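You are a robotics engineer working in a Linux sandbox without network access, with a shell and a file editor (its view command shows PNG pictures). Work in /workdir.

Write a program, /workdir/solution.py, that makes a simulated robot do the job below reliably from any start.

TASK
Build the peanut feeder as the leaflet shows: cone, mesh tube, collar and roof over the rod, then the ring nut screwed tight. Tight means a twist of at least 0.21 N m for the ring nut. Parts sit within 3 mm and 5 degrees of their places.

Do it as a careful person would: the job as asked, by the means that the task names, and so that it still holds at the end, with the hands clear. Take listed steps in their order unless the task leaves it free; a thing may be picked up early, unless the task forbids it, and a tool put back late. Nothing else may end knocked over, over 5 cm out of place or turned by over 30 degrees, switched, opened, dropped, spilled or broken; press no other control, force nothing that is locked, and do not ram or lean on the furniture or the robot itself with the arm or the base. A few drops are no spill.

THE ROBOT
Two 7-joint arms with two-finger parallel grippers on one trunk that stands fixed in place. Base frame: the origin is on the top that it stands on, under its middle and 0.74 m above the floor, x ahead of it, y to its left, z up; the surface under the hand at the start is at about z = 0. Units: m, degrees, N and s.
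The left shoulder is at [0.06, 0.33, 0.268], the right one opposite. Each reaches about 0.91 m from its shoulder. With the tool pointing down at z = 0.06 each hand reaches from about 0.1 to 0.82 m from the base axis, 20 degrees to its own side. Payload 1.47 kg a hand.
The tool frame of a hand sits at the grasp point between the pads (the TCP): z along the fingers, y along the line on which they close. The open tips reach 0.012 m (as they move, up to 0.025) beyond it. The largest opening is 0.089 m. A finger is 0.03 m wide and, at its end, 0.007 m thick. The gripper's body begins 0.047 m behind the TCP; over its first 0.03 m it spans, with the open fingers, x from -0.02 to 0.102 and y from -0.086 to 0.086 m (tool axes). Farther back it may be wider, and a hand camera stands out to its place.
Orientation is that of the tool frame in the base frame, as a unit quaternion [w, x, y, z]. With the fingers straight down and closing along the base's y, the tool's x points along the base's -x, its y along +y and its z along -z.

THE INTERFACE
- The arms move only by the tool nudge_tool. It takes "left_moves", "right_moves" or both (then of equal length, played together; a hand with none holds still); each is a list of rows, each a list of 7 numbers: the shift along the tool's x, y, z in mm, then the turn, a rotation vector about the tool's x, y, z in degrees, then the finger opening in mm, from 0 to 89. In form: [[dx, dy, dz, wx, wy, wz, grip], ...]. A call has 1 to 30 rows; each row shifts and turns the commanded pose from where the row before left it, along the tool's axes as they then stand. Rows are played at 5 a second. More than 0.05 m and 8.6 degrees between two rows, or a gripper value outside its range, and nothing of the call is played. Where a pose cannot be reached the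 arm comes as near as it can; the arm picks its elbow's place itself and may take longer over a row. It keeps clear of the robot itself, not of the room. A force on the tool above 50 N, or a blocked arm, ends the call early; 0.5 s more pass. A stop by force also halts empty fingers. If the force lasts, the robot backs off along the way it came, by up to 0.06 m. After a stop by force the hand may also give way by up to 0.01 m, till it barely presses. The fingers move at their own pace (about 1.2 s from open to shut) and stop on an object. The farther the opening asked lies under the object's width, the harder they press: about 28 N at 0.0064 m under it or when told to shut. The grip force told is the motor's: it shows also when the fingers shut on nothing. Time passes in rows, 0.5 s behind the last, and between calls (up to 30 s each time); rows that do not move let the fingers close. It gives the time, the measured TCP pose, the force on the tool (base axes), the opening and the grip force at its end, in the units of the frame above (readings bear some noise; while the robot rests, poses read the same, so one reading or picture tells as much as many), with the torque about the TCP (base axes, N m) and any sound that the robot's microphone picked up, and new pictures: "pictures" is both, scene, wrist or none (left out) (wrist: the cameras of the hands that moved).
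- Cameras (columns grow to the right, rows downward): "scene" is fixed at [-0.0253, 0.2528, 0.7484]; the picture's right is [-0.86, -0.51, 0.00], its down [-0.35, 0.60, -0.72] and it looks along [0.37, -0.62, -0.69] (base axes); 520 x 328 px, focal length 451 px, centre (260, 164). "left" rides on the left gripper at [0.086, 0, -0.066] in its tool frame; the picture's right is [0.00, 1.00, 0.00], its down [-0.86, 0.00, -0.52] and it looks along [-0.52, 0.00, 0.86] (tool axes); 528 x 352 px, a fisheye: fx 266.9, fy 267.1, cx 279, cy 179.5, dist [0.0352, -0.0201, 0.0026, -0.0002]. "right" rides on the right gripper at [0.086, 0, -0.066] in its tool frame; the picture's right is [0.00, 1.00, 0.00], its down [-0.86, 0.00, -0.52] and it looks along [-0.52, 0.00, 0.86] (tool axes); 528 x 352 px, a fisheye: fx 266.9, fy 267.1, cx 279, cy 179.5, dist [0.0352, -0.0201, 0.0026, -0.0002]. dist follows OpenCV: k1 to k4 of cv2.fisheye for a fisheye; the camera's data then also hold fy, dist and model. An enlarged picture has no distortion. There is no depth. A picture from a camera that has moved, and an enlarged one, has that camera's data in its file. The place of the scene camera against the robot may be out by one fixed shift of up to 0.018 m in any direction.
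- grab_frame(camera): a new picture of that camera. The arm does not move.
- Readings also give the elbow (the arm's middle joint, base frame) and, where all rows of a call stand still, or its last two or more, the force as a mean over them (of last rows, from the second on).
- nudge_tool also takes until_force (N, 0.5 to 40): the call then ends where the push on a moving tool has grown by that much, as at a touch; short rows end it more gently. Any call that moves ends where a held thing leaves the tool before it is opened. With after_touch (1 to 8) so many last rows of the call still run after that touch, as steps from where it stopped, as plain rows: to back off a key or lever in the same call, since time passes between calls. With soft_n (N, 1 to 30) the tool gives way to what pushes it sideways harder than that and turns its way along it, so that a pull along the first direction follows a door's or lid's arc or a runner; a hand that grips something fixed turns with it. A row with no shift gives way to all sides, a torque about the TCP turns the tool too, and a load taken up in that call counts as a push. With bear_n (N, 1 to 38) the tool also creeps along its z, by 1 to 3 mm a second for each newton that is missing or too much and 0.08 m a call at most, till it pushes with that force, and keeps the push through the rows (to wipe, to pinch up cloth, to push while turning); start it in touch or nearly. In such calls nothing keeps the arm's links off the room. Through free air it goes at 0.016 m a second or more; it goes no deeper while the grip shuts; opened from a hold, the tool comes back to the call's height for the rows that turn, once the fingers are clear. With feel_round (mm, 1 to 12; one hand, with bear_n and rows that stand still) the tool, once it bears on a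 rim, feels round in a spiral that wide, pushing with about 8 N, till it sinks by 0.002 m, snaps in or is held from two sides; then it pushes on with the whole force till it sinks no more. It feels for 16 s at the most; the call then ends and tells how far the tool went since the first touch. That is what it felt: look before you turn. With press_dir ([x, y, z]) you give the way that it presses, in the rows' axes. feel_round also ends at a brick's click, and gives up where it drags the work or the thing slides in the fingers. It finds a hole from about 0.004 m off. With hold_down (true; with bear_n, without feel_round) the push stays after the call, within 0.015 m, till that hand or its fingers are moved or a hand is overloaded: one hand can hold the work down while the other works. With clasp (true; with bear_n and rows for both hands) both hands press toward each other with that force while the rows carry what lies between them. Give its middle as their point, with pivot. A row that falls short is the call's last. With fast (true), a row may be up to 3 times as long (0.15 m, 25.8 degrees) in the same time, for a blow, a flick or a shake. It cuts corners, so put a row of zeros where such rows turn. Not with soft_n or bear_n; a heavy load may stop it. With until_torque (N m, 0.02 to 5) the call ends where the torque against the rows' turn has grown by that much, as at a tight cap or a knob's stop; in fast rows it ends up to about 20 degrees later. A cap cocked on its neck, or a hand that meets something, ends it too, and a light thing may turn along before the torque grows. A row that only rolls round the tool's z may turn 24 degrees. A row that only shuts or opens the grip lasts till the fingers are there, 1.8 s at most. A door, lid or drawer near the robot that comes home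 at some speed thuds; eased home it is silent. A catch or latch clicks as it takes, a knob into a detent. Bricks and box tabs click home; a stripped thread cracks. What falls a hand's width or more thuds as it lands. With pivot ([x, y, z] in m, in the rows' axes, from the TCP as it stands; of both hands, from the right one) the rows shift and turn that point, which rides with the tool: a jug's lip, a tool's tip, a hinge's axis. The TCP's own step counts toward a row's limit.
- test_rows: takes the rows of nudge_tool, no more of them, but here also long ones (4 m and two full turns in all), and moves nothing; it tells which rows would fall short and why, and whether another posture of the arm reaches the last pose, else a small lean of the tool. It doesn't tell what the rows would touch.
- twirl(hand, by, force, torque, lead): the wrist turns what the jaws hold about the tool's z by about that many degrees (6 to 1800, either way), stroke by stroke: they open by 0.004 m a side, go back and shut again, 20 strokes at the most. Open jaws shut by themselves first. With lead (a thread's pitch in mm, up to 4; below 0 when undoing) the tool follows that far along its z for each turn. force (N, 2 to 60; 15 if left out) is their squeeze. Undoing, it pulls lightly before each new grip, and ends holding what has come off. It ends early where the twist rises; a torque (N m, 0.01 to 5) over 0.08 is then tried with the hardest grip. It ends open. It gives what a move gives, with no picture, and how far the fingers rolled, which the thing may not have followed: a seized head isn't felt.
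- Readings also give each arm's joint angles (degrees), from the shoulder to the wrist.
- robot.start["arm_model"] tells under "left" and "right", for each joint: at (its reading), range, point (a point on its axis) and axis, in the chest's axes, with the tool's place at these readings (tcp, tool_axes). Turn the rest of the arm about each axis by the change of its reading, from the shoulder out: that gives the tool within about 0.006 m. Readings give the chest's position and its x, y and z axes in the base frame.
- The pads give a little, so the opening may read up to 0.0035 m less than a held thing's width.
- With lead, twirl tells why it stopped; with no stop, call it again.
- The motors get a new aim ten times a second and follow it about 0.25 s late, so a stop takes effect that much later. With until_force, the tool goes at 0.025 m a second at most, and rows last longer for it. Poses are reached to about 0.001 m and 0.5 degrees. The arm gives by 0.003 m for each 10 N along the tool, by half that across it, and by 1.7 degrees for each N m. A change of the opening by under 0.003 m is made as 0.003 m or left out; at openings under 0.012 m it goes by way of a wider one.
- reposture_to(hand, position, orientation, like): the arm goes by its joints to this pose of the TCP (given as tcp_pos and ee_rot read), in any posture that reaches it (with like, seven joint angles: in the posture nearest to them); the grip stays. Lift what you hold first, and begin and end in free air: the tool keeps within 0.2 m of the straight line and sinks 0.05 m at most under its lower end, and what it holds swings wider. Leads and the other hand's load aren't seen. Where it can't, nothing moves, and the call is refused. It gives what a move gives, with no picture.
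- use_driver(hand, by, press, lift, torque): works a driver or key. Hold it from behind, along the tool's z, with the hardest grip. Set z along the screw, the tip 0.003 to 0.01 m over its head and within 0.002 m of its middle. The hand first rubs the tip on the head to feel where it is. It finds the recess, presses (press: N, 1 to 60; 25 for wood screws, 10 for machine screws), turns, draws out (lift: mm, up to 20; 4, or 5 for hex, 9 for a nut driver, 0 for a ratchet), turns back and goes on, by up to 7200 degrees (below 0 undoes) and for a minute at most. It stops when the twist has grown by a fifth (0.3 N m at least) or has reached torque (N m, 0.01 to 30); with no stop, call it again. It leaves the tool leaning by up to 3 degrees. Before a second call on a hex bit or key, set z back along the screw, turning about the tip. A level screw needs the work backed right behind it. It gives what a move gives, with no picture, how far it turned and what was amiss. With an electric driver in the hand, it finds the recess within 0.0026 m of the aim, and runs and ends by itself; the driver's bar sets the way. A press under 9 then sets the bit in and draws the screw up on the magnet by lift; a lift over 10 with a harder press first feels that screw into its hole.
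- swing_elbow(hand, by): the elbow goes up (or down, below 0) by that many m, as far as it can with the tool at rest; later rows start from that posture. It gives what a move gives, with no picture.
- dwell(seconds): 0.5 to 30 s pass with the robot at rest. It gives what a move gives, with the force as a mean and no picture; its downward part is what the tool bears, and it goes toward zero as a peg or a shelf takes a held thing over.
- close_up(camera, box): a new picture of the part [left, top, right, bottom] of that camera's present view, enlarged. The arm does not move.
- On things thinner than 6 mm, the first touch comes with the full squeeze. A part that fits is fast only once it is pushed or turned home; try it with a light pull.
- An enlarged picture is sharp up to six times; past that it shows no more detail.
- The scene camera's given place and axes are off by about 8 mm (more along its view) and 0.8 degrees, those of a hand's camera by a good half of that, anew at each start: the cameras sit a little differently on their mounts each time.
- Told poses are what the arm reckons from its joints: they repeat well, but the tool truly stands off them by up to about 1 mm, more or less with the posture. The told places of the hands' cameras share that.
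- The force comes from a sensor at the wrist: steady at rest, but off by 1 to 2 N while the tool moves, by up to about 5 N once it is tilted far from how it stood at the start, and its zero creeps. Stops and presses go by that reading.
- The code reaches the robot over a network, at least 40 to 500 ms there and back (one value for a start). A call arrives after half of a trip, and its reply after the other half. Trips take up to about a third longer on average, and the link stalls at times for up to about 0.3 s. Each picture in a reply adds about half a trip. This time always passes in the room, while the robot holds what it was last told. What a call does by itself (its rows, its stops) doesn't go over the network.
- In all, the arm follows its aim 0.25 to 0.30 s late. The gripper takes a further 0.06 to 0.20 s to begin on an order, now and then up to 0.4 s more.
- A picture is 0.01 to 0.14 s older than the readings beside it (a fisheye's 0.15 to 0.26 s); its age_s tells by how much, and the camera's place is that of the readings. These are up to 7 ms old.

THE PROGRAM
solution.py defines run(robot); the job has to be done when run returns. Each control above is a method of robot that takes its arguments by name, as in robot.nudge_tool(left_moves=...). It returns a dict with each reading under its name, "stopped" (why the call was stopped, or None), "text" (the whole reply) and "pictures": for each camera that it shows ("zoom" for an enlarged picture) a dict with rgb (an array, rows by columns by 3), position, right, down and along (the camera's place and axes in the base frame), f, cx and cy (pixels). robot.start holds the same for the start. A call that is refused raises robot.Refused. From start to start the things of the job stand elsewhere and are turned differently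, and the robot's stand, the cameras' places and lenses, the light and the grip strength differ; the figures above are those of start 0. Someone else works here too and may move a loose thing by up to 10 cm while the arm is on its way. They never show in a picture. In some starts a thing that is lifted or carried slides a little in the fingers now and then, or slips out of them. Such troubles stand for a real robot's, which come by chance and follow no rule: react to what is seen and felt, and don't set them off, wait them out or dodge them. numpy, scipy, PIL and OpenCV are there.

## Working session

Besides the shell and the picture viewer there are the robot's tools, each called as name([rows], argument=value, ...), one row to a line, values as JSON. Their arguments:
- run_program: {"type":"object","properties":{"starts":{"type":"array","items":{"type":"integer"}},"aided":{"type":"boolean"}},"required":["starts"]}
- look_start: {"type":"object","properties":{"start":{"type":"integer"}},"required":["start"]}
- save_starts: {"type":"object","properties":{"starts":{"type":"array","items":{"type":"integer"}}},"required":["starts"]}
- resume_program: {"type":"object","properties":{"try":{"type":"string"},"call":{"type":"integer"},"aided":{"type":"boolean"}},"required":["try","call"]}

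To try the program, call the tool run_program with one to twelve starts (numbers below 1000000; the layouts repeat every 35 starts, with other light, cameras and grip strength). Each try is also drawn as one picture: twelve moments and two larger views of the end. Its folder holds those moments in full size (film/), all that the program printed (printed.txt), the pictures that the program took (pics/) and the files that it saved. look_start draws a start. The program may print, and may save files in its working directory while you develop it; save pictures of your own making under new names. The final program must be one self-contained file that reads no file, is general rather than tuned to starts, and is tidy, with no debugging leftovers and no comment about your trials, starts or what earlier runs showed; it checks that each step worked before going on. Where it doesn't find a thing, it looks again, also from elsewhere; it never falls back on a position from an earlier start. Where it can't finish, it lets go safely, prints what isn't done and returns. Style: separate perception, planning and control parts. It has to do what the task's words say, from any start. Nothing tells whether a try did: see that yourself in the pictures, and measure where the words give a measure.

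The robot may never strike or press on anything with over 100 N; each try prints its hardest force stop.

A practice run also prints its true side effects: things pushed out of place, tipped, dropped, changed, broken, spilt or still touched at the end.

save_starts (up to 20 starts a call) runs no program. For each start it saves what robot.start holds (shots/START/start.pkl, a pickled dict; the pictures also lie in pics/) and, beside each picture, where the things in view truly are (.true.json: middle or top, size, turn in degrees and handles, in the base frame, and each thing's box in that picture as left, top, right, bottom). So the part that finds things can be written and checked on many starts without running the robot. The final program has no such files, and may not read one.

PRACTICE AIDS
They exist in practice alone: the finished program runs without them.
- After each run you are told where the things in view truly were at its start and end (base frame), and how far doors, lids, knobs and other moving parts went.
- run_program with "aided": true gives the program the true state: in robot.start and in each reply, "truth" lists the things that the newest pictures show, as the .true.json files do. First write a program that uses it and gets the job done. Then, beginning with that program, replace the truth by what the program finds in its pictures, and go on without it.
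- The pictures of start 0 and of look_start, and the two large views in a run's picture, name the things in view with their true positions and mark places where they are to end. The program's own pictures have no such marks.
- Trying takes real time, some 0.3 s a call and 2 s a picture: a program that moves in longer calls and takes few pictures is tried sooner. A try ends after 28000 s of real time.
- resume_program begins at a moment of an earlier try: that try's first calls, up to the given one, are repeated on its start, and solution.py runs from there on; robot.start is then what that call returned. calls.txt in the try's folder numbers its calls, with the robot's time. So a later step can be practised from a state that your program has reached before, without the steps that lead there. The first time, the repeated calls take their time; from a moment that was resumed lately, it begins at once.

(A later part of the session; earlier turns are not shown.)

```bash
cd /workdir && cat src/60_grips* src/70_hand* src/75_eyes*
```

```text
# ----------------------------------------------------------------------------------------------
# Planning: how to take a part and bring it to the rod
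# ----------------------------------------------------------------------------------------------

YAWS = np.arange(-180.0, 180.0, 15.0)
LAST_STRETCH = 0.05
RELEASE = 0.016
CLEAR_OF_RING = 0.04
STROKE = 90.0
SLIDE = 0.075
DETOUR = 12.0


@dataclass
class Grip:
    """The fingers on one of a part's handles, with the hand at a yaw and a lean."""
    part: Part
    handle: Handle
    yaw: float
    lean: float

    @property
    def opening(self):
        return self.handle.width + (0.013 if self.handle.kind == "rim" else 0.02)

    @property
    def detour(self):
        """What it costs if the part has to be laid down and taken again before it can go over the rod."""
        return DETOUR * (self.handle in self.part.spare)

    def caught(self, opening):
        """Whether fingers that have shut to this opening hold the handle; edges sink into the pads."""
        width = self.handle.width
        return max(width - 0.0055, 0.3 * width) < opening < width + 0.003

    def angles(self, place):
        """The hand's angles, squared up to the part where that matters."""
        closing = self.handle.closing(place)
        return self.yaw + (0 if closing is None else wrap(bearing(closing) + 90 - self.yaw, 90)), self.lean, 0.0

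    def seatings(self, place):
        """Poses for the shut fingers, and how well the handle lies on the pads in each.

        That is below 0 where the fingers would meet the table or the rest of the part, or close askew.
        """
        handle, tip, angles = self.handle, finger_reach(self.handle.width), self.angles(place)
        contacts = place.outer(np.outer(np.linspace(*handle.span, 5), UP))
        across, depth = np.meshgrid(np.arange(-0.016, 0.0161, 0.001), np.arange(0, 0.0145, 0.0005))
        poses = pose_with(np.column_stack([across.ravel(), 0 * across.ravel(), tip - depth.ravel()]), contacts[2], *angles)
        R = tool_axes(angles)
        edges = [(x, 0) for x in np.linspace(-1, 1, 13)] + [(x, back) for x in (-1, 1) for back in (0.004, 0.01, 0.018)]
        outline = poses[:, None, :3] + np.array([(PAD_HALF_WIDTH * x, handle.width / 2 + 0.001, tip - back) for x, back in edges]) @ R.T
        closing = handle.closing(place)
        clear = (outline[..., 2].min(axis=1) > handle.floor) & (closing is None or abs(closing[2]) < 0.72)
        clear &= self.part.distance(place.inner(outline)).min(axis=1) > 0.0009
        local = (contacts - poses[:, None, :3]) @ R
        margins = np.minimum(PAD_HALF_WIDTH - np.abs(local[..., 0]), tip - 0.001 - local[..., 2])
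        return poses, np.where(clear, np.sqrt(np.clip(margins / 0.009, 0, 1)).mean(axis=1) - np.abs(across.ravel()) - depth.ravel(), -1)

    def pose(self, place):
        poses, firmness = self.seatings(place)
        return poses[np.argmax(firmness)]

    def firmness(self, place):
        return self.seatings(place)[1].max()

    def squared(self, seat):
        """The part's place in tool axes once the pads have pushed its handle into line."""
        axis, held_at = unit(seat.R[:, 2] * [1, 0, 1]), self.handle.span.mean() * UP
        R = np.column_stack([np.cross([0, 1, 0], axis), [0, 1, 0], axis]) @ turn(90 * (self.handle.kind == "rim") * UP)
        return Frame(seat.outer(held_at) * [1, 0, 1] - R @ held_at, R)


class Pinch(Grip):
    """The fingers on both faces of an overturned roof, at the highest point of its rim."""

    def seatings(self, place):
        (r1, z1), (r0, z0) = self.part.profile[1:3]
        spoke = unit((place.R.T @ heading(self.yaw + 90) if place.on_end else place.R[2]) * [1, 1, 0])
        rim, outward = place.outer(r1 * spoke + z1 / 2 * UP), place.R @ ((r1 - r0) * spoke + (z1 - z0) * UP)
        yaw = self.yaw + wrap(bearing(outward) + 90 - self.yaw, 90)
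        bank = np.clip(np.degrees(np.arctan2(outward @ heading(yaw - 90), outward[2])), -62, 62)
        return pose_with([0, 0, finger_reach(0) - 0.016], rim, yaw, 0.0, bank)[None], np.array([0.5])

    def squared(self, seat):
        return seat


class Clamp(Grip):
    """The fingers on both sides of a whole part, close to the table; this serves only to drag it."""
    detour = 1.5 * DETOUR

    def caught(self, opening):
        return opening > 0.003

    def seatings(self, place):
        skin = place.outer(self.part.skin())
        along = skin @ heading(self.yaw + 90)
        tips = fingertips(self.handle.width)
        lowest = [PAD_HALF_WIDTH * np.clip(self.lean / 30, -1, 1), 0, tips[0, 2]]
        pose = pose_with(lowest, skin[[along.argmin(), along.argmax()]].mean(axis=0), self.yaw, self.lean)
        pose = raised(pose, 0.0005 - tool_frame(pose).outer(fingertips(np.ptp(along)))[:, 2].min())
        return pose[None], np.array([0.5 if np.ptp(along) < self.handle.width else -1])

    def squared(self, seat):
        return seat


def possible_grips(part, place):
    """Families of grips; in each the part sits about alike in the hand."""
    standing = place.tilt < 45
    leans = (-30, -15, 0, 10, 20, 28, 35, 42, 50) if standing else (-60, -52, -45, -35, -25, -15, -8, 0, 8, 15, 25, 35, 45)
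    families = []
    for handle in part.handles + part.spare * (not standing):
        kind, own_leans = (Pinch, [0]) if handle.kind == "shell" else (Grip, leans)
        closing = handle.closing(place)
        if closing is None:
            families += [[kind(part, handle, yaw, lean) for yaw in YAWS] for lean in own_leans]
        else:
            families += [[kind(part, handle, bearing(closing) + side, lean)] for side in (-90, 90) for lean in own_leans]
    whole = Handle(0, 0, min(2000 * part.reach, 65))
    yaws = [yaw for yaw in YAWS if Clamp(part, whole, yaw, 0).firmness(place) > 0]
    return families + [[Clamp(part, whole, yaw, lean) for yaw in yaws] for lean in (0, 15, 30, 45, -15, -30, -45) if yaws]


def descents(planner, load, at, yaws, lean, bank):
    """Stretches that bring the held part's foot straight down to a point."""
    poses = pose_with(load.seat.p, at, yaws, lean, bank)
    return np.stack([planner.climbed(raised(poses, 0.015), load, slant=0), poses], axis=1)


def threadings(planner, load):
    """Stretches that bring the held part upright down the rod to its seat, and their costs.

    With the camera hanging under the hand, the rod cannot be seen.
    """
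    seat = planner.room.places[DISH].outer(load.shape.seat * UP)
    stretches = descents(planner, load, seat, YAWS, *load.upright)
    opened = Load(load.shape.handles[0].width + RELEASE, load.shape, load.seat)
    return stretches, planner.rate(stretches, opened, [DISH]) + DETOUR * (load.upright[0] > 65)


def turnings(load, grip):
    """The hand's leans and banks for laying a part down, with a cost for not laying it as it usually rests."""
    angles = np.array([(0, 0, a) if isinstance(grip, Pinch) else (0, a, 0) for a in range(-70, 71, 5)], float)
    ups = tool_axes(angles)[:, 2] @ load.seat.R
    usual = load.shape.lying(load.shape.rests[0], 0).R[2]
    costs = np.degrees(np.arccos(np.clip(np.maximum(ups @ usual, ups @ (usual * [1, -1, 1])), -1, 1))) / 12
    return angles[:, 1:], costs + (np.abs(angles).max(axis=1) / 50) ** 2


def grip_choices(planner, part):
    """Grips on a part with their approaches and costs; those that do not reach the rod cost `DETOUR` more."""
    place, choices = planner.room.places[part], []
    for family in possible_grips(part, place):
        grip, firmness = family[0], family[0].firmness(place)
        if firmness < 0.25 or any(cost < grip.detour for *_, cost in choices):
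            continue
        poses, hand = np.array([grip.pose(place) for grip in family]), Load(grip.opening)
        near = drawn_back(poses, LAST_STRETCH)
        stretches = np.stack([planner.climbed(near, hand), near, poses], axis=1)
        costs = planner.rate(stretches, hand, [part]) + 8 * max(0.7 - firmness, 0)
        load = Load(grip.opening, part, tool_frame(poses[0]).inverse() @ place)
        onward = max(DETOUR, grip.detour) + turnings(load, grip)[1].min()
        if costs.min() < BLOCKED and not grip.detour:
            onward = min(threadings(planner, load)[1].min(), onward)
        if place.tilt < 45:
            costs += abs(grip.lean - part.lean) / 12
        elif not grip.detour:
            costs += abs(abs(grip.lean) - part.lean) / 10
        choices += zip(family, stretches, costs + onward)
    if not choices:
        raise NoWay(f"the fingers find no hold on the {part.name}")
    grips, stretches, costs = zip(*choices)
    return grips, np.array(stretches), np.array(costs)


def layings(planner, load, grip, near):
    """Stretches that set the held part down in a clearing, turned so that it is easy to take again."""
    shape, (tilts, tilt_costs) = load.shape, turnings(load, grip)
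    stretches, costs = [], []
    for (clearing, cost), k in itertools.product(planner.room.clearings(planner.arm.foot, near, shape),
                                                 np.argsort(tilt_costs)[:7:2]):
        rest = Frame(np.zeros(3), tool_axes([0, *tilts[k]]) @ load.seat.R)
        foot = -(rest.R @ shape.middle) * [1, 1, 0] - (shape.skin() @ rest.R[2]).min() * UP
        stretches.append(descents(planner, load, clearing + np.array([turn(yaw * UP) @ foot for yaw in YAWS]), YAWS, *tilts[k]))
        astray = wrap(bearing(rest.R[:, 2]) + YAWS - bearing(clearing - planner.arm.foot))
        costs.append(cost + tilt_costs[k] + (not rest.on_end) * np.abs(astray) / 30)
    stretches = np.concatenate(stretches)
    stretches = np.concatenate([stretches, drawn_back(stretches[:, 1:], 0.03)], axis=1)
    return stretches, np.concatenate(costs) + planner.rate(stretches, load)


def dragging(planner, q, start, load):
    """The pose to which a held thing is best drawn along the table."""
    ends = raised(start, 0.001) + np.array([[*SLIDE * heading(way), 0, 0, 0] for way in YAWS])
    costs = planner.room.crampedness(ends[:, :3] * [1, 1, 0], planner.arm.foot, load.shape)
    ways = np.stack(np.broadcast_arrays(start, ends), axis=1)
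    return ends[np.argmin(costs + tightness(planner.play(q, ways, load)[1]))]


def sweeps(planner, part):
    """Stretches that set the shut fingers down beside a part and push it along the table, and their costs."""
    place, hand = planner.room.places[part], Load(0.0)
    middle, top = place.outer(part.middle) * [1, 1, 0], place.outer(part.skin())[:, 2].max()
    ways, yaws, leans, heights = np.array(list(itertools.product(
        YAWS[::2], YAWS[::3], (-40, -20, 0, 20, 40), (0.003, min(0.8 * top, 0.045))))).T
    ways = np.array([heading(way) for way in ways])
    lowest = np.column_stack([PAD_HALF_WIDTH * np.sign(leans), 0 * leans, 0 * leans + finger_reach(0)])
    poses = pose_with(lowest, middle + np.outer(heights, UP), yaws, leans)
    pads = hand_spheres(0.0)[:PAD_SPHERES]
    offsets, pushes = pads[:, :3] @ tool_axes(poses).transpose(0, 2, 1), np.pad(ways, ((0, 0), (0, 3)))
    for _ in range(50):
        touches = (part.distance(place.inner(poses[:, None, :3] + offsets)) - pads[:, 3]).min(axis=1) < 0.003
        poses[touches] -= 0.002 * pushes[touches]
    shifts = np.array([SLIDE * ways @ turn(veer * UP) for veer in (0, 35, -35)])
    gains = np.array([planner.room.crampedness(middle + shift, planner.arm.foot, part) + 1.5 * (k > 0) for k, shift in enumerate(shifts)])
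    shifts = shifts[gains.argmin(axis=0), np.arange(len(ways))]
    stretches = np.stack([planner.climbed(poses, hand), poses, poses + np.pad(shifts, ((0, 0), (0, 3)))], axis=1)
    costs = gains.min(axis=0) + 20 * heights + np.abs(leans) / 40
    return stretches, costs - costs.min() + planner.rate(stretches, hand, [part])


def screwing_pose(foot, yaw):
    """The hand above a nut with its foot at this point, the fingertips just clear of the nut's body."""
    return pose_with([0, 0, finger_reach(0.005)], foot + (NUT.profile[-1, 1] + 0.002) * UP, yaw, 0.0)


def strokes(planner):
    """Stretches that come down over the nut and turn through one stroke, and their costs."""
    poses = screwing_pose(planner.room.places[DISH].outer(NUT.seat * UP), YAWS)
    stretches = np.stack([raised(poses, 0.06), poses, yawed(poses, -STROKE)], axis=1)
    return stretches, planner.rate(stretches, Load(CLEAR_OF_RING), [DISH])


def free_sight(camera, load, above_axis):
    """A line of sight in the camera's axes, `above_axis` degrees up in the picture, that passes beside the load."""
    spheres = load.spheres()
    middles = camera.inner(spheres[:, :3])
    for aside in range(0, 36, 5):
        ray = turn([above_axis, aside, 0])[:, 2]
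        if np.all(np.linalg.norm(np.cross(middles, ray), axis=1) - spheres[:, 3] > 0.12 * middles @ ray):
            break
    return ray


def viewpoints(planner, camera, load, point, yaw, lean, distance, above_axis):
    """Poses that show a point; they cost more the less they are as wished."""
    turns, leans, nearer = np.array(list(itertools.product(
        range(-180, 180, 20), (0, -12, 12, -25, 25, -45), (0, 0.06, -0.05, -0.1)))).T
    ray = free_sight(camera, load, above_axis)
    poses = pose_with(camera.outer(np.outer(distance - nearer, ray)), point, yaw + turns, lean + leans)
    too_low = np.maximum(planner.passing_height(load, poses) - poses[:, 2], 0)
    poses = raised(poses, too_low)[:, None]
    cramped = ramp(planner.arm.polar(poses)[:, 0, 0], 0.18, 0.05) + ramp(poses[:, 0, 0] - planner.arm.foot[0], 0.02, -0.1)
    costs = np.abs(turns) / 50 + np.abs(leans) / 15 + np.abs(nearer) * 8 + 3 * cramped + 60 * too_low
    return poses, costs + planner.rate(poses, load)


# ----------------------------------------------------------------------------------------------
# Control
# ----------------------------------------------------------------------------------------------

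IDLE_OPENING = 0.014
PRESS = 25.0
AIMED_TWIST, SURE_TWIST = 0.38, 0.3


class Hand:
    """One arm's readings and moves."""

    def __init__(self, robot, side, arm):
        self.robot, self.side, self.arm = robot, side, arm
        self.pose = np.array([0, 0, 0, -180.0 if side == "right" else 180.0, 0, 0])
        self.idle_force, self.idle_twist = np.zeros(3), 0.0
        self.note(robot.start)
        self.asked_opening = min(self.opening, 0.089)
        self.held = None

    @property
    def load(self):
        return self.held or Load(self.asked_opening)

    def note(self, reply):
        def read(name):
            return np.array(reply[f"{self.side}_{name}"], float)

        self.frame = Frame(read("tcp_pos"), Rotation.from_quat(np.roll(read("ee_rot"), -1)).as_matrix())
        yaw = self.pose[3] + wrap(bearing(self.frame.R[:, 1]) + 90 - self.pose[3])
        self.pose = np.array([*self.frame.p, yaw, *lean_and_bank(self.frame.R[2])])
        self.q = np.radians(read("joint angles"))
        self.force, self.twist = read("contact_force") - self.idle_force, read("ft_torque")[2] - self.idle_twist
        self.opening = float(read("grip_width"))
        return reply["stopped"]

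    def tare(self):
        """Take the present force and twist as zero for the readings to come."""
        self.idle_force, self.idle_twist = self.idle_force + self.force, self.idle_twist + self.twist

    def rows(self, poses):
        rows, last = [], self.frame
        for frame in map(tool_frame, poses):
            step = last.inverse() @ frame
            spin = Rotation.from_matrix(step.R).as_rotvec(degrees=True)
            rows.append([*(1000 * step.p).tolist(), *spin.tolist(), 1000 * float(self.asked_opening)])
            last = frame
        return rows

    def send(self, rows, **options):
        return self.note(self.robot.nudge_tool(**{f"{self.side}_moves": rows}, **options))

    def can_follow(self, poses):
        """Whether the robot itself finds these poses in reach, one after the other."""
        return "fall short" not in self.robot.test_rows(**{f"{self.side}_moves": self.rows(poses)})["text"]

    def follow(self, poses, **options):
        """Go through the poses; returns why the arm stopped early, or None."""
        for first in range(0, len(poses), 30):
            some = poses[first:first + 30]
            rows = self.rows(some)
            self.pose[3] = some[len(some) // 2][3]
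            stopped = self.send(rows, **options)
            if stopped:
                return stopped
        return None

    def steps(self, corners, shift=0.035, spin=7.0):
        """Poses from here through the corners, swinging round the arm's foot."""
        poses = [self.pose]
        for corner in corners:
            fine = self.arm.between(poses[-1], corner, np.linspace(0, 1, 21)[:, None])
            change = np.abs(np.diff(fine, axis=0)).max(axis=0) * 20
            count = int(max(np.linalg.norm(change[:3]) / shift, np.linalg.norm(change[3:]) / spin)) + 1
            poses += list(self.arm.between(poses[-1], corner, np.arange(1, count + 1)[:, None] / count))
        return poses[1:]

    def line(self, pose, shift=0.03, **options):
        """Go straight to a pose nearby."""
        change = pose - self.pose
        change[3] = wrap(change[3])
        count = int(max(np.linalg.norm(change[:3]) / shift, np.linalg.norm(change[3:]) / 7.0)) + 1
        return self.follow(np.linspace(self.pose, self.pose + change, count + 1)[1:], **options)

    def is_at(self, pose, within=0.004):
        return np.linalg.norm((pose - self.pose)[:3]) < within and np.abs(wrap((pose - self.pose)[3:])).max() < 2

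    def roll(self, angle, step, shift=(0, 0, 0), **options):
        """Turn about the fingers' direction, clockwise seen from behind."""
        count = max(int(np.ceil(abs(angle) / step)), 2)
        rows = np.tile([0, 0, 0, 0, 0, angle / count, 1000 * self.asked_opening], (count, 1))
        rows[0, :3] = 1000 * np.asarray(shift) @ self.frame.R
        return self.send(rows.tolist(), **options)

    def go_by_joints(self, postures):
        """Go through postures in short hops; returns why the arm did not, or None."""
        for first, last in zip([self.q, *postures], postures):
            for q in np.linspace(first, last, int(np.abs(last - first).max() / 0.4) + 2)[1:]:
                frame = self.arm.tool_at(q)
                try:
                    stopped = self.note(self.robot.reposture_to(
                        hand=self.side, position=frame.p.tolist(), like=np.degrees(q).tolist(),
                        orientation=np.roll(Rotation.from_matrix(frame.R).as_quat(), 1).tolist()))
                except self.robot.Refused as refusal:
                    stopped = str(refusal)
                if stopped:
                    return stopped
        return None

    def set_fingers(self, opening):
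        self.asked_opening = opening
        self.send([[0.0] * 6 + [1000 * float(opening)]])


class Eyes:
    """The hand's camera: takes pictures and keeps the correction of its mount."""

    def __init__(self, robot, hand):
        self.robot, self.hand = robot, hand
        data = robot.start["pictures"][hand.side]
        self.wood = wood_colour(data["rgb"])
        self.mount = Frame(np.zeros(3))
        self.certainty = np.diag(np.repeat([0.006, np.radians(0.8)], 3) ** -2.0)
        self.first = self.develop(data)
        self.told_in_hand = hand.frame.inverse() @ self.first.told

    def develop(self, data):
        picture = Picture(data, self.mount, self.wood)
        margin = 0.0006 + 2 * np.sqrt(np.linalg.inv(self.certainty).diagonal()[:3].max())
        for box in finger_boxes(self.hand.opening, min(margin, 0.007)):
            picture.cover(self.hand.frame.outer(box))
        return picture

    @property
    def in_hand(self):
        return self.told_in_hand @ self.mount

    def picture(self):
        return self.develop(self.robot.grab_frame(camera=self.hand.side)["pictures"][self.hand.side])

    def close_up(self, bodies, margin):
        """An enlarged picture that takes in the bodies, given as (shape, place)."""
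        lens = self.first.lens
        points = np.vstack([place.outer(shape.skin(margin)) for shape, place in bodies])
        uv = np.clip(lens.project((self.hand.frame @ self.in_hand).inner(points)), 0, lens.size)
        size = np.clip(np.ptp(uv, axis=0).max(), 60, lens.size.min())
        corner = np.clip((uv.min(axis=0) + uv.max(axis=0) - size) / 2, 0, lens.size - size)
        reply = self.robot.close_up(camera=self.hand.side, box=[int(v) for v in (*corner, *(corner + size))])
        return self.develop(reply["pictures"]["zoom"])

    def fit(self, things, pictures, reach, obstacles=(), shifts=()):
        return Fit(things, pictures, self.mount, self.certainty, obstacles).run(reach, shifts)
```

```bash
cd /workdir && cat src/77_scout* src/80_moves*
```

```text
class Scout:
    """Keeps the room's record of the parts up to date, from where the hand stands."""

    def __init__(self, eyes, room):
        self.eyes, self.hand, self.room = eyes, eyes.hand, room
        self.close_ups = {}

    def held(self):
        load = self.hand.held
        return [(load.shape, self.hand.frame @ load.seat)] if load else []

    def standing(self, shape, place, doubt):
        """A thing on the table, free to slide and turn, and to tip if it may have fallen."""
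        if shape in self.room.upset:
            return Thing([(shape, -shape.height / 2)], place @ Frame(shape.middle), (doubt, doubt, 0.001, 4, 4, 12))
        turns = (1, 1, 15) if shape is NUT else (0.3, 0.3, 0.01)
        place = Frame(place.p * [1, 1, 0]) if shape is DISH else place
        return Thing(self.room.layers(shape), place, (doubt, doubt, 0.0007, *turns),
                     measured=(DISH, ROD, ROOF) if shape is DISH else None)

    def confirm(self, shape, place, doubt=0.006, anyhow=False):
        """Measure a thing in a close-up, if it is about at `place`, turned as there or `anyhow`."""
        picture = self.eyes.close_up(self.standing(shape, place, doubt).bodies(), doubt + (0.016 if anyhow else 0.004))
        places = tumbled(picture, shape, place.outer(shape.middle)) if anyhow else [place]
        others = self.room.bodies(without=shape) + self.held()
        thing = max((self.standing(shape, place, doubt) for place in places),
                    key=lambda guess: self.eyes.fit([guess], [picture], doubt, others).score)
        place = thing.bodies()[0][1]
        found = thing.matches and (shape is not TUBE or shows_mesh(picture, place))
        if found:
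            self.room.places[shape], self.close_ups[shape] = place, picture
        return found

    def check(self, shape, doubt=0.006):
        """Measure a thing whose place is known again, and return that."""
        place, upset = self.room.places[shape], shape in self.room.upset
        if not (self.confirm(shape, place, doubt) or upset and self.confirm(shape, place, doubt, anyhow=True)):
            self.room.lose(shape)
            raise Lost(f"the {shape.name} is not where it was")
        return self.room.places[shape]

    def look(self):
        """Take a picture, and find in it the parts that are missing or have been moved."""
        picture = self.eyes.picture()
        for shape, place in self.held():
            picture.cover(place.outer(shape.skin(0.002)))
        away = [shape for shape, _ in self.room.stack[1:] + self.held()]
        for shape in (s for s in (DISH, CONE, COLLAR, ROOF, TUBE, NUT) if s not in away):
            layers, spots = self.room.layers(shape), self.room.spots_for(shape, self.hand.arm.foot)
            known, upset = self.room.places.get(shape), shape in self.room.upset
            if known:
                if known.outer(shape.middle)[2] > shape.reach + 0.005:
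                    continue
                gaps = np.linalg.norm(spots - known.outer(shape.middle) * [1, 1, 0], axis=1)
                if next(spot(picture, layers, spots[gaps < 0.012], [round(known.tilt)], upset), [0])[0] > 0.3:
                    continue
                spots = spots[(gaps > 0.012) & (gaps < 0.14)]
            for score, place in itertools.islice(spot(picture, layers, spots, shape.rests[:None if upset else 1], upset), 4):
                if score < (0.55 if known and shape is not TUBE else 0.4) or self.confirm(shape, place, anyhow=upset):
                    break
        return picture

    def calibrate(self, pictures, places):
        """Correct the camera's mount from close-ups of the dish from several sides, and its place in each."""
        dish = Thing(self.room.stack, Frame(np.mean(places, axis=0) * [1, 1, 0]), (0.02, 0.02, 0.0003, 0.05, 0.05, 0.01))
        shifts = [dish.place.p - place + picture.camera.p - (picture.told @ self.eyes.mount).p
                  for picture, place in zip(pictures, places)]
        fit = self.eyes.fit([dish], pictures, 0.006, self.room.bodies(without=DISH), shifts)
        if not dish.matches:
            return False
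        self.eyes.mount, self.eyes.certainty = fit.new_mount, fit.new_certainty
        for shape, picture in self.close_ups.items():
            old_camera, place = picture.camera, self.room.places[shape]
            new_camera = picture.told @ self.eyes.mount
            ray = new_camera.R @ old_camera.inner(place.p)
            thing = self.standing(shape, Frame(new_camera.p + ray * (place.p[2] - new_camera.p[2]) / ray[2], place.R), 0.004)
            self.eyes.fit([thing], [picture], 0.003)
            self.room.places[shape] = thing.place
        return True

    def measure_in_hand(self, picture):
        """The held part as a fitted thing; it may have slid or swung between the pads."""
        load, frame = self.hand.held, self.hand.frame
        gripped = frame @ load.seat @ Frame(load.shape.hold * UP)
        sideways = 3 if load.shape is NUT else 1
        for drops, swings in (((0, 0.005, 0.01, 0.015), (-4, 4)), ((0, 0.006), range(-120, 121, 12))):
            guesses = [Thing([(load.shape, -load.shape.hold)], Frame(gripped.p - drop * UP, turn(swing * frame.R[:, 1]) @ gripped.R),
                             (0.003, 0.0005, 0.003, sideways, 4, sideways), frame.R)
                       for drop in drops for swing in swings]
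            best = max(guesses, key=lambda guess: self.eyes.fit([guess], [picture], 0.006).score)
            if best.matches:
                return best
        raise Trouble(f"the {load.shape.name} does not show in the hand as it should")

    def measure_over_rod(self):
        """Measure how the held part sits in the hand, and where the rod is; only the wide tube can do without that."""
        load = self.hand.held
        picture = self.eyes.close_up(self.held(), 0.035)
        part, feeder = self.measure_in_hand(picture), self.standing(DISH, self.room.places[DISH], 0.002)
        self.eyes.fit([part, feeder], [picture], 0.005)
        load.seat = self.hand.frame.inverse() @ part.bodies()[0][1]
        if feeder.match > 0.25:
            self.room.places[DISH] = feeder.place
        elif feeder.share_in_view > 0.2 or load.shape is not TUBE:
            raise Trouble("the rod does not show where it should")

    def measure_on_feeder(self, part, height):
        """The place of a part that should be on the rod, or None if it does not show there."""
        feeder = self.standing(DISH, self.room.places[DISH], 0.004)
        feeder.layers = [layer for layer in feeder.layers if layer[0] is not part]
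        seated, loose = [(part, feeder.place @ Frame(height * UP))], self.room.bodies(without=DISH)
        picture = self.eyes.close_up(seated + feeder.bodies(), 0.008)
        self.eyes.fit([feeder], [picture], 0.006, seated + loose)
        if not feeder.matches:
            self.room.lose(DISH)
            raise Lost("the dish is not where it was")
        self.room.places[DISH] = feeder.place
        top = Thing([(part, 0.0)], feeder.place @ Frame(height * UP), (0.004, 0.004, 0.0015, 2, 2, 15 if part is NUT else 0.01))
        if part is NUT:
            picture = self.eyes.close_up(top.bodies(), 0.01)
            top.place = best_turned(picture, part, top.place)
        self.eyes.fit([top], [picture], 0.005, feeder.bodies()[1:] + loose)
        return top.place if top.match > 0.3 else None


class Mover:
    """The working hand's skills. Each checks its outcome and raises Trouble if that is wrong."""

    def __init__(self, hand, planner, scout):
        self.hand, self.planner, self.scout, self.room = hand, planner, scout, planner.room
        self.grip = None

    def check_hold(self):
        hand = self.hand
        if hand.held and hand.opening < max(hand.held.opening - 0.006, hand.held.opening / 2):
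            raise Lost(f"the {self.release().name} slipped out of the fingers")

    def go(self, pose, **options):
        """A straight move in free air."""
        stopped = self.hand.line(pose, **options)
        self.check_hold()
        if stopped or not self.hand.is_at(pose):
            raise Trouble(f"the hand did not get through ({stopped or 'fell short'})")

    def at_rod(self, point):
        return DISH in self.room.places and np.linalg.norm((point - self.room.places[DISH].p)[:2]) < 0.03

    def rise(self):
        """Leave the table or the feeder upward."""
        hand = self.hand
        missing = self.planner.passing_height(hand.load, hand.pose) - hand.pose[2]
        if missing < 0.005:
            return
        if self.at_rod(hand.frame.outer(hand.held.seat.p if hand.held else [0, 0, 0.02])):
            corners = [raised(hand.pose, missing)]
        else:
            corners = self.planner.way_up(hand.q, hand.pose, hand.load)
        hand.follow(hand.steps(corners, shift=0.02))
        self.check_hold()

    def is_open(self, corners, touching):
        """Whether the arm gets from where it stands through the corners, by the room's record and by its own account."""
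        hand = self.hand
        return not len(corners) or (self.planner.is_open(hand.q, [hand.pose, *corners], hand.load, touching)
                                    and hand.can_follow(corners))

    def travel(self, stretches, costs, touching=()):
        """Go to the beginning of the best stretch that can be reached, and return its number."""
        hand = self.hand
        for _ in range(3):
            self.rise()
            route = self.planner.route(hand.q, hand.pose, stretches, costs, hand.load, touching)
            if route.postures is None:
                stopped = hand.follow(hand.steps(route.corners))
            else:
                stopped = hand.go_by_joints(route.postures)
            self.check_hold()
            if not stopped and hand.is_at(route.stretch[0]):
                hand.pose[3] = route.stretch[0, 3] + wrap(hand.pose[3] - route.stretch[0, 3])
                if self.is_open(route.stretch[1:], touching):
                    return route.number
            self.planner.failed_poses.append(route.stretch[-1])
            costs = costs + distrust(stretches, route.stretch[-1])
        raise Trouble("the arm does not get where it should")

    def view(self, point, yaw, lean, distance, above_axis=20):
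        """Put the camera where it sees a point, as nearly in the wished way as there is room for."""
        self.travel(*viewpoints(self.planner, self.scout.eyes.in_hand, self.hand.load, point, yaw, lean, distance, above_axis))

    def view_feeder(self, yaw, lean):
        self.view(self.room.places[DISH].outer(self.room.stack[-1][1] / 2 * UP), yaw, lean, 0.33)

    def hover_over(self, part):
        """Go above a part, making sure that nothing has been moved meanwhile, and return the grip to use."""
        for _ in range(3):
            grips, stretches, costs = grip_choices(self.planner, part)
            self.rise()
            self.hand.asked_opening = grips[np.argmin(costs)].opening
            number = self.travel(stretches, costs, [part])
            before = dict(self.room.places)
            self.scout.look()
            if all(place is before.get(shape) for shape, place in self.room.places.items()):
                break
        return grips[number]

    def pick(self, part):
        """Take hold of a part. After a failure, it is looked for afresh and the same grip is not soon tried again."""
        hand = self.hand
        try:
            grip = self.hover_over(part)
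            self.planner.failed_poses.append(grip.pose(self.room.places[part]))
            hand.asked_opening = grip.opening
            self.go(drawn_back(self.planner.failed_poses[-1], LAST_STRETCH), until_force=10)
            place = self.scout.check(part)
            pose = grip.pose(place)
            if abs(wrap(pose[3] - hand.pose[3])) > 20 or grip.firmness(place) < 0.15:
                raise Trouble(f"the {part.name} lies otherwise than it seemed")
            self.go(drawn_back(pose, 0.03))
            self.room.suspect(part)
            self.reach_in(pose, grip.handle.width)
        finally:
            self.room.lose(part)
        hand.set_fingers(0)
        if not grip.caught(hand.opening):
            hand.set_fingers(grip.opening)
            raise Lost(f"the fingers missed the {part.name}")
        self.planner.failed_poses.pop()
        hand.held, self.grip = Load(hand.opening, part, grip.squared(hand.frame.inverse() @ place)), grip

    def reach_in(self, pose, width):
        """Bring the open fingers to a grip's pose; where that is close to the table, feel for the table first."""
        hand = self.hand
        if tool_frame(pose).outer(fingertips(width))[:, 2].min() < 0.002:
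            self.go(raised(pose, 0.004), shift=0.005, until_force=8)
            if hand.line(raised(pose, -0.006), shift=0.001, until_force=3):
                pose = raised(pose, hand.frame.outer(fingertips(hand.opening))[:, 2].min() - 0.0004)
        else:
            self.go(pose, shift=0.005, until_force=8)
        hand.line(pose)

    def lower(self, pose, careful, force):
        """Go straight down, slowly within the `careful` stretch at the end; returns whether it met something."""
        hand, stopped = self.hand, None
        if hand.pose[2] > pose[2] + careful + 0.002:
            stopped = hand.line(raised(pose, careful), shift=0.005, until_force=force)
        stopped = stopped or hand.line(pose, shift=force / 5000, until_force=force)
        self.check_hold()
        return bool(stopped)

    def release(self):
        """Open the fingers; returns the part that they held."""
        hand, load = self.hand, self.hand.held
        hand.set_fingers(min(hand.opening + RELEASE, 0.089))
        hand.held = None
        self.room.lose(load.shape, hand.frame @ load.seat)
        return load.shape

    def lay_aside(self):
        """Bring the held part to a clearing, as nearly as it usually rests as the hand can turn it."""
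        hand = self.hand
        if isinstance(self.grip, Clamp) or hand.held.shape is DISH:
            hand.line(dragging(self.planner, hand.q, hand.pose, hand.held), shift=0.008, until_force=10)
        else:
            stretches, costs = layings(self.planner, hand.held, self.grip, hand.frame.p)
            end = raised(stretches[self.travel(stretches, costs), 1], -0.008)
            self.lower(end, 0.02, 3)
            if hand.pose[2] > end[2] + 0.025:
                self.lower(end, 0.02, 6)
        self.release()
        self.rise()

    def sweep(self, part):
        """Push a part that the fingers cannot take toward open table."""
        stretches, costs = sweeps(self.planner, part)
        self.hand.asked_opening = 0.0
        _, start, end = stretches[self.travel(stretches, costs, [part])]
        self.planner.failed_poses.append(end)
        self.room.suspect(part)
        self.room.lose(part)
        self.go(raised(start, 0.005), shift=0.005, until_force=8)
        self.hand.line(start, shift=0.002, until_force=5)
        self.hand.line(end, shift=0.005, until_force=10)

    def reaches_rod(self):
        return not self.grip.detour and threadings(self.planner, self.hand.held)[1].min() < DETOUR

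    def thread(self):
        """Bring the held part down over the rod, and let go of it on its seat."""
        hand, part = self.hand, self.hand.held.shape
        stretches, costs = threadings(self.planner, hand.held)
        yaw, lean = stretches[np.argmin(costs), 0, 3:5]
        self.view_feeder(*((yaw, lean) if abs(lean) < 55 else (hand.pose[3], 0)))
        self.scout.look()
        self.scout.check(DISH)
        self.travel(*threadings(self.planner, hand.held), [DISH])

        self.go(self.over_rod(ROD.height + 0.03))
        for aside in (0, 0.0015, -0.0015):
            self.scout.measure_over_rod()
            way = [self.over_rod(part.seat + 0.02), self.over_rod(part.seat)]
            if np.abs(way[0] - hand.pose)[4:].max() > 10 or not self.is_open(way, [DISH]):
                raise Trouble(f"the {part.name} has swung round in the fingers")
            gap = self.lower_to_seat(aside)
            if abs(gap) < (0.002 if part is NUT else 0.003):
                self.release()
                return
            self.go(raised(hand.pose, 0.02))
        raise Trouble(f"the {part.name} stops {1000 * gap:+.1f} mm from its seat")

    def over_rod(self, height, aside=0.0):
        """The pose that holds the part upright with its foot at this height, on the rod's axis or a little aside."""
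        hand, top = self.hand, self.room.places[DISH].outer(ROD.height * UP)
        foot = top + (height - ROD.height) * UP + aside * heading(hand.pose[3])
        return pose_with(hand.held.seat.p, foot, hand.pose[3], *hand.held.upright)

    def lower_to_seat(self, aside):
        """Line the held part up with the rod and lower it till it rests; returns how far above its seat that is."""
        hand, part = self.hand, self.hand.held.shape
        start = self.over_rod(min(hand.frame.outer(hand.held.seat.p)[2], ROD.height + 0.006), aside)
        self.go(start)
        hand.line(start)
        force, end = 4 if part is NUT else 7, self.over_rod(part.seat - 0.005, aside)
        tip = self.over_rod(ROD.height - 0.012, aside)
        met = end[2] < tip[2] < start[2] and part is not TUBE and self.lower(tip, 0.02, force)
        if not met:
            self.lower(end, 0.024 if part is TUBE else 0.013, force)
        return hand.pose[2] - self.over_rod(part.seat)[2]

    def meet_ring(self, ring):
        """Come over the nut, square to its ring; returns the pose in which to grip and the yaw at which a stroke ends."""
        self.hand.asked_opening = CLEAR_OF_RING
        self.travel(*strokes(self.planner), [DISH])
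        last_yaw = self.hand.pose[3] - STROKE
        pose = screwing_pose(ring.p, last_yaw + (bearing(ring.R[:, 0]) - last_yaw) % STROKE)
        self.go(raised(pose, 0.04))
        return pose, last_yaw

    def take_ring(self, pose):
        """Shut the fingers on the ring; returns whether they have it by the faces rather than by the rim."""
        hand = self.hand
        self.go(pose, shift=0.01, until_force=8)
        hand.tare()
        hand.set_fingers(0)
        by_faces = hand.opening < RING_WIDTH / 2
        if abs(hand.opening - (RING_THICKNESS if by_faces else RING_WIDTH)) > 0.003:
            hand.set_fingers(CLEAR_OF_RING)
            raise Trouble("the fingers missed the nut's ring")
        return by_faces

    def run_down(self, ring):
        """Turn the nut in quarter turns, by its ring's faces and rim in turn, till it resists."""
        hand, lowest = self.hand, self.room.places[DISH].p[2] + NUT.seat - THREAD_LENGTH
        pose, last_yaw = self.meet_ring(ring)
        for _ in range(int(THREAD_LENGTH / THREAD_PITCH + 2) * 4):
            self.take_ring(pose)
            width, angle = hand.opening, pose[3] - last_yaw
            stopped = hand.roll(angle, 12, bear_n=5, until_torque=0.08)
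            resists = stopped or hand.twist > 0.07 or hand.opening < width - 0.001
            hand.set_fingers(CLEAR_OF_RING)
            if resists:
                return
            ring = Frame(ring.p - min(angle / 360 * THREAD_PITCH, ring.p[2] - lowest) * UP, turn(hand.pose[3] * UP))
            pose = screwing_pose(ring.p, hand.pose[3] + STROKE)
            if self.is_open([pose, yawed(pose, -STROKE)], [DISH]):
                hand.roll(-STROKE, 23)
            else:
                pose, last_yaw = self.meet_ring(ring)

    def tighten(self, ring):
        """Tighten the nut by its ring's faces, since the rim slips; returns the twist reached.

        If the faces leave the wrist too little room, the whole feeder is first lifted a little and turned.
        """
        hand = self.hand
        pose, last_yaw = self.meet_ring(ring)
        by_faces = self.take_ring(pose)
        if not by_faces or pose[3] < last_yaw + 0.6 * STROKE:
            hand.line(raised(hand.pose, 0.004))
            hand.roll(pose[3] - last_yaw - STROKE * by_faces, 12)
            self.lower(raised(hand.pose, -0.004), 0.004, 6)
            hand.set_fingers(CLEAR_OF_RING)
            by_faces = self.take_ring(screwing_pose(ring.p, last_yaw + STROKE))
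        twist = self.press_and_turn(last_yaw) if by_faces else 0.0
        hand.set_fingers(CLEAR_OF_RING)
        if twist < SURE_TWIST:
            raise Trouble(f"the nut bears only {twist:.2f} N m so far")
        return twist

    def press_and_turn(self, last_yaw):
        """Turn the nut while pressing on it, so that the dish cannot spin along; returns the twist reached.

        The hand gives way sideways, so as not to drag the feeder.
        """
        hand, press, twists, shifts = self.hand, PRESS, [0.0, 0.0], []

        def bear(force, angle=0.0):
            shifts.append(3e-4 * hand.force * [1, 1, 0])
            return hand.roll(angle, 2, shifts[-1], bear_n=force)

        for force in np.linspace(0, press, 6)[1:]:
            bear(force)
        while min(twists[-2:]) < AIMED_TWIST and hand.pose[3] > last_yaw + 3 and len(twists) < STROKE / 3:
            stopped = bear(press, 3 if twists[-1] < AIMED_TWIST else 1)
            if stopped or self.planner.least_slack(hand.q[None], hand.load, [DISH])[0] < LEAST_SLACK:
                break
            twists.append(hand.twist)
            if hand.twist > 0.15:
                press = min(press + 1.5, 36)
        for force in np.linspace(press, 1, 4)[1:]:
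            hand.roll(0, 2, -np.sum(shifts, axis=0) / 3, bear_n=force)
        return min(twists[-2:])
```

```bash
cd /workdir && cat src/90_job* dev/dbg.py
```

```text
# ----------------------------------------------------------------------------------------------
# The job
# ----------------------------------------------------------------------------------------------

class Job:
    ATTEMPTS = 20

    def __init__(self, robot):
        self.robot = robot
        self.hand = Hand(robot, "right", ArmModel(robot.start, "right"))
        self.eyes = Eyes(robot, self.hand)
        self.room = Room(right_edge([self.eyes.first]), 0.6, [Leaflet(Frame(np.array([0.41, 0, 0])), 2.0)])
        self.scout = Scout(self.eyes, self.room)
        self.mover = Mover(self.hand, Planner(self.hand.arm, self.room), self.scout)
        self.failures, self.last_trouble = 0, None

    def azimuth(self, point):
        return bearing(point - self.hand.arm.foot)

    def park_left_arm(self):
        left = Hand(self.robot, "left", ArmModel(self.robot.start, "left"))
        left.follow(left.steps([raised(left.pose, max(LEFT_PARKED[2] - 0.03 - left.pose[2], 0)), LEFT_PARKED]))

    def survey(self):
        """Look over the table for its bounds, the leaflets and the parts, and correct the camera's mount."""
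        self.hand.asked_opening = IDLE_OPENING
        wall, pictures = self.room.right_wall, []
        for x, y, yaw in ((0.26, wall + 0.13, -90), (0.4, wall / 2 + 0.03, 0), (0.28, 0.0, 90)):
            self.mover.view(np.array([x, y, 0]), yaw, -31, 0.47, above_axis=5)
            pictures.append(self.scout.look())
        self.map_room(pictures)
        self.persist(self.calibrate, "measure the dish")
        for picture in pictures:
            picture.camera = picture.told @ self.eyes.mount
        self.map_room(pictures)

    def map_room(self, pictures):
        room = self.room
        room.bare = bare_table(pictures)
        room.right_wall, room.front_wall = right_edge(pictures) or room.right_wall, front_edge(room.bare)
        room.leaflets = find_leaflets(pictures, room.front_wall)

    def calibrate(self):
        self.find(DISH)
        close_ups, places = [], []
        for side, lean in ((90, -30), (0, 0), (-90, 25)):
            self.mover.view_feeder(self.azimuth(self.room.places[DISH].p) + side, lean)
            places.append(self.scout.check(DISH, 0.014).p)
            close_ups.append(self.scout.close_ups[DISH])
        if not self.scout.calibrate(close_ups, places):
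            raise Trouble("the views of the dish do not agree")

    def find(self, shape):
        """Look for a thing where it last was and then all over the table, unless its place is known."""
        points = [np.array([x, y, 0]) for x in (0.18, 0.42) for y in np.linspace(self.room.right_wall + 0.12, 0.08, 4)]
        if shape in self.room.last_seen:
            last = self.room.last_seen[shape]
            points = [last] + sorted(points, key=lambda point: np.linalg.norm(point - last))
        for side in (0, 80, -80):
            for point in points:
                if shape in self.room.places:
                    return
                try:
                    self.mover.view(point, self.azimuth(point) + side, 0, 0.38)
                    self.scout.look()
                except NoWay:
                    continue
            self.room.suspect(shape)
        if shape not in self.room.places:
            raise GiveUp(f"the {shape.name} is nowhere to be seen")

    def persist(self, step, purpose):
        """Repeat a step till it reports no trouble."""
        for self.failures in range(self.ATTEMPTS):
            try:
                return step()
            except Trouble as trouble:
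                print(f"Trying again to {purpose}: {trouble}.")
                self.last_trouble = trouble
        raise GiveUp(f"could not {purpose}")

    def lacks_room(self, part):
        """Whether the feeder stands too cramped for putting on a part, or for turning the nut."""
        if self.failures % 4 == 2 and isinstance(self.last_trouble, NoWay):
            return True
        return part is NUT and self.failures < 3 and strokes(self.mover.planner)[1].min() > 0.8 * TIGHT

    def shift_feeder(self):
        """Draw the feeder by its rod to a roomier place."""
        self.mover.pick(DISH)
        self.mover.lay_aside()
        self.find(DISH)

    def fetch(self, part):
        """Get a part into the hand, in a grip with which it can go over the rod."""
        for _ in range(5):
            self.find(part)
            try:
                self.mover.pick(part)
            except NoWay:
                self.find(part)
                self.mover.sweep(part)
                continue
            if self.mover.reaches_rod():
                return
            self.mover.lay_aside()
        raise Trouble(f"no grip on the {part.name} reaches the rod")

    def inspect(self, part, height):
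        """Look at a part on the feeder, from more than one side if need be; returns its place if it sits right."""
        self.find(DISH)
        for side in (0, 70, -140):
            self.mover.view_feeder(self.hand.pose[3] + side, 10 if part is NUT else -5)
            place = self.scout.measure_on_feeder(part, height)
            if place:
                x, y, z = self.room.places[DISH].inner(place.outer(part.middle)) - part.middle
                if np.hypot(x, y) < 0.005 and -0.006 < z - height < 0.004 and place.tilt < 5:
                    return place
        self.room.stack.pop()
        if not place:
            raise Lost(f"the {part.name} does not show on the feeder")
        self.room.places[part] = place
        raise Trouble(f"the {part.name} sits askew")

    def add(self, part):
        """Put a part on the feeder and see that it sits right."""
        if self.room.stack[-1][0] is not part:
            self.put_on(part)
        self.inspect(part, part.seat)

    def put_on(self, part):
        """Bring a part over the rod; one that slipped from the fingers there may well be on it."""
        self.find(DISH)
        if self.hand.held and (self.failures % 2 == 0 or not self.mover.reaches_rod()):
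            self.mover.lay_aside()
        if not self.hand.held and self.lacks_room(part):
            self.find(part)
            self.shift_feeder()
        try:
            if not self.hand.held:
                self.fetch(part)
            self.mover.thread()
        except Trouble:
            if self.hand.held or part in self.room.places or not self.mover.at_rod(self.room.last_seen[part]):
                raise
        self.room.stack.append((part, part.seat))

    def screw_on(self):
        """Screw the nut down and tighten it, and see that it has gone all the way; returns the twist reached."""
        if self.room.stack[-1][0] is not NUT:
            self.put_on(NUT)
        halfway = NUT.seat - THREAD_LENGTH / 2
        self.mover.run_down(self.inspect(NUT, halfway))
        twist = self.mover.tighten(self.inspect(NUT, halfway))
        if self.inspect(NUT, halfway).p[2] - self.room.places[DISH].p[2] > halfway:
            raise Trouble("the nut has jammed above the roof")
        return twist

    def work(self, to_do):
        self.park_left_arm()
        self.survey()
        for part in PARTS:
            self.find(part)
        for part in PARTS:
            self.persist(lambda: self.add(part), to_do[0])
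            to_do.pop(0)
        twist = self.persist(self.screw_on, to_do[0])
        to_do.pop(0)
        print(f"The feeder is built; the nut was tightened with {twist:.2f} N m.")

    def leave(self):
        """Put down whatever is held and take the hand clear."""
        try:
            if self.hand.held:
                self.mover.lay_aside()
            self.mover.rise()
            self.hand.line(raised(self.hand.pose, 0.05))
        except (Trouble, self.robot.Refused) as trouble:
            print(f"The hand could not leave as planned: {trouble}.")


def run(robot):
    job = Job(robot)
    to_do = [f"put on the {part.name}" for part in PARTS] + ["tighten the nut"]
    try:
        job.work(to_do)
    except Exception as reason:
        print(f"Stopped: {reason}. Not done: {', '.join(to_do)}.")
    job.leave()


# ---------------- dev wrapper: logs calls, fits and plans to files
import pickle, time, os, traceback, sys
np.set_printoptions(precision=4,suppress=True,linewidth=200)
_NAMES={'feeder dish':DISH,'feeder cone':CONE,'mesh tube':TUBE,'tube collar':COLLAR,'feeder roof':ROOF,'ring nut':NUT}
_L=dict(log=[],txt=[],truth={},fits=[],t0=time.process_time())
def _say(*a): _L['txt'].append('[%d] '%(len(_L['log'])-1)+' '.join(str(x) for x in a))
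def _mm(v): return np.round(1000*np.array(v),1).tolist()
class _Logged:
    def __init__(s,robot): s._r=robot; s.start=robot.start; s.Refused=robot.Refused; _L['log'].append(('start',{},robot.start))
    def __getattr__(s,name):
        def call(**kw):
            r=getattr(s._r,name)(**kw); _L['log'].append((name,kw,r))
            if r.get('truth'): _L['truth']={_NAMES[t['name']]:t for t in r['truth'] if t['name'] in _NAMES}
            if 'right_tcp_pos' in r and name not in('grab_frame','close_up'):
                f=sys._getframe(1); who=[]
                while f and len(who)<3:
                    if f.f_code.co_name not in('send','follow','line','w','call'): who.append(f.f_code.co_name)
                    f=f.f_back
                rows=kw.get('right_moves') or kw.get('left_moves') or []
                snd=[l[:80] for l in r['text'].split('\n') if 'sound' in l.lower() or 'heard' in l.lower()]
                _say('  ',name[:5],'<'.join(who),len(rows),{k:v for k,v in kw.items() if k in('until_force','bear_n','until_torque','feel_round')} or '','t',r['time'],'p',_mm(r['right_tcp_pos']),'F',r['right_contact_force'],'Tz',r['right_ft_torque'][2],'w',_mm(r['right_grip_width']),(r['stopped'] or '')[:150],snd or '')
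            return r
        return call
def _terr(shape,place):
    t=_L['truth'].get(shape)
    if not t: return ''
    c=place.outer((0.079 if shape is DISH else .0195 if shape is NUT else shape.height/2)*UP)
    return 'err %s tilt %.1f/%s'%(_mm(c-t['centre']),place.tilt,t['tilt'])+(' yaw %.0f/%s'%(bearing(place.R[:,0]),t['yaw']) if shape is NUT else '')
def _wrap(cls,name,after):
    f=getattr(cls,name)
    def w(s,*a,**k):
        r=f(s,*a,**k); after(s,r,*a,**k); return r
    setattr(cls,name,w)
_f0=Eyes.fit
def _fit(s,things,pictures,reach,obstacles=(),shifts=()):
    who=sys._getframe(1).f_code.co_name; F=lambda f:(f.p.copy(),f.R.copy())
    rec=dict(idx=len(_L['log'])-1,who=who,things=[([(a.name,h) for a,h in t.layers],F(t.place),t.doubt,t.axes,t.measured and [m.name for m in t.measured]) for t in things],
      pics=[(p._idx,np.packbits(p.free>.5)) for p in pictures],reach=reach,obs=[(a.name,F(f)) for a,f in obstacles],mount=F(s.mount),cert=s.certainty,wood=s.wood)
    rec["shifts"]=shifts; r=_f0(s,things,pictures,reach,obstacles,shifts); rec['out']=[(F(t.place),t.match) for t in things]; _L['fits'].append(rec)
    for t in things if who not in('<lambda>',) or sys._getframe(2).f_code.co_name=='confirm' else ():
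        sh,pl=t.bodies()[0]; _say('fit',who,sh.name,_mm(pl.p),'match %.2f'%t.match,_terr(sh,pl))
    if who=='calibrate' and len(pictures)>1: _say('mount',_mm(r.new_mount.p),Rotation.from_matrix(r.new_mount.R).as_rotvec(degrees=True).round(2),'sd',(np.sqrt(np.diag(np.linalg.inv(r.new_certainty)))*np.repeat([1000,57.3],3)).round(2))
    return r
Eyes.fit=_fit
_wrap(Eyes,'develop',lambda s,r,*a:setattr(r,'_idx',len(_L['log'])-1))
def _route(s,r,q,start,stretches,costs,load,touching=()):
    n=r.number; _L['q']=r.postures[-1] if r.corners is None else s.play(q,np.vstack([start,r.corners])[None],load)[0][0]
    _say('route to',(r.stretch[0]*[1000,1000,1000,1,1,1]).round().tolist(),'cost %.1f min %.1f total %.1f'%(costs[n],costs.min(),r.cost),'JOINTS %s'%np.degrees(np.vstack([q,r.postures])).round().astype(int).tolist() if r.corners is None else '','cpu %.0f'%(time.process_time()-_L['t0']))
_wrap(Planner,'route',_route)
_wrap(Mover,'travel',lambda s,r,*a,**k:_say('arrived; joint miss %.0f'%np.degrees(np.abs(s.hand.q-_L['q']).max()),np.degrees(s.hand.q).round()))
_wrap(Job,'map_room',lambda s,r,*a:_say('room',round(s.room.right_wall,3),round(s.room.front_wall,3),[(l.foot.p[:2].round(3).tolist(),round(bearing(l.foot.R[:,0]))) for l in s.room.leaflets]))
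_print=print
def print(*a): _say('PRINT',*a); _print(*a)
_run=run
def run(robot):
    try: _run(_Logged(robot))
    except Exception: _say(traceback.format_exc()); _print(traceback.format_exc()[-400:])
    finally:
        _say('cpu %.0f'%(time.process_time()-_L['t0']))
        _L.get('room') and pickle.dump(_L['room'],open('room.pkl','wb')); pickle.dump(_L['log'],open('log.pkl','wb')); pickle.dump(_L['fits'],open('fits.pkl','wb')); open('dbg.txt','w').write('\n'.join(_L['txt'])+'\n')
_r1=Planner.route
def _r2(s,q,start,stretches,costs,load,touching=()):
    try: return _r1(s,q,start,stretches,costs,load,touching)
    except NoWay:
        _say('NOWAY from',start.round(3),np.degrees(q).round(),'min cost %.1f'%costs.min(),stretches[costs.argmin(),0].round(3))
        r=s.room; F=lambda f:(f.p,f.R)
        _L.setdefault('noway',[]).append(dict(q=q,start=start,stretches=stretches,costs=costs,load=(load.opening,load.shape and load.shape.name,load.seat and F(load.seat)),touching=[t.name for t in touching],
          walls=(r.right_wall,r.front_wall),leaflets=[(F(l.foot),l.half_width) for l in r.leaflets],bare=r.bare,places={k.name:F(v) for k,v in r.places.items()},stack=[(a.name,h) for a,h in r.stack]))
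        pickle.dump(_L['noway'][:6],open('noway.pkl','wb')); raise
Planner.route=_r2
```

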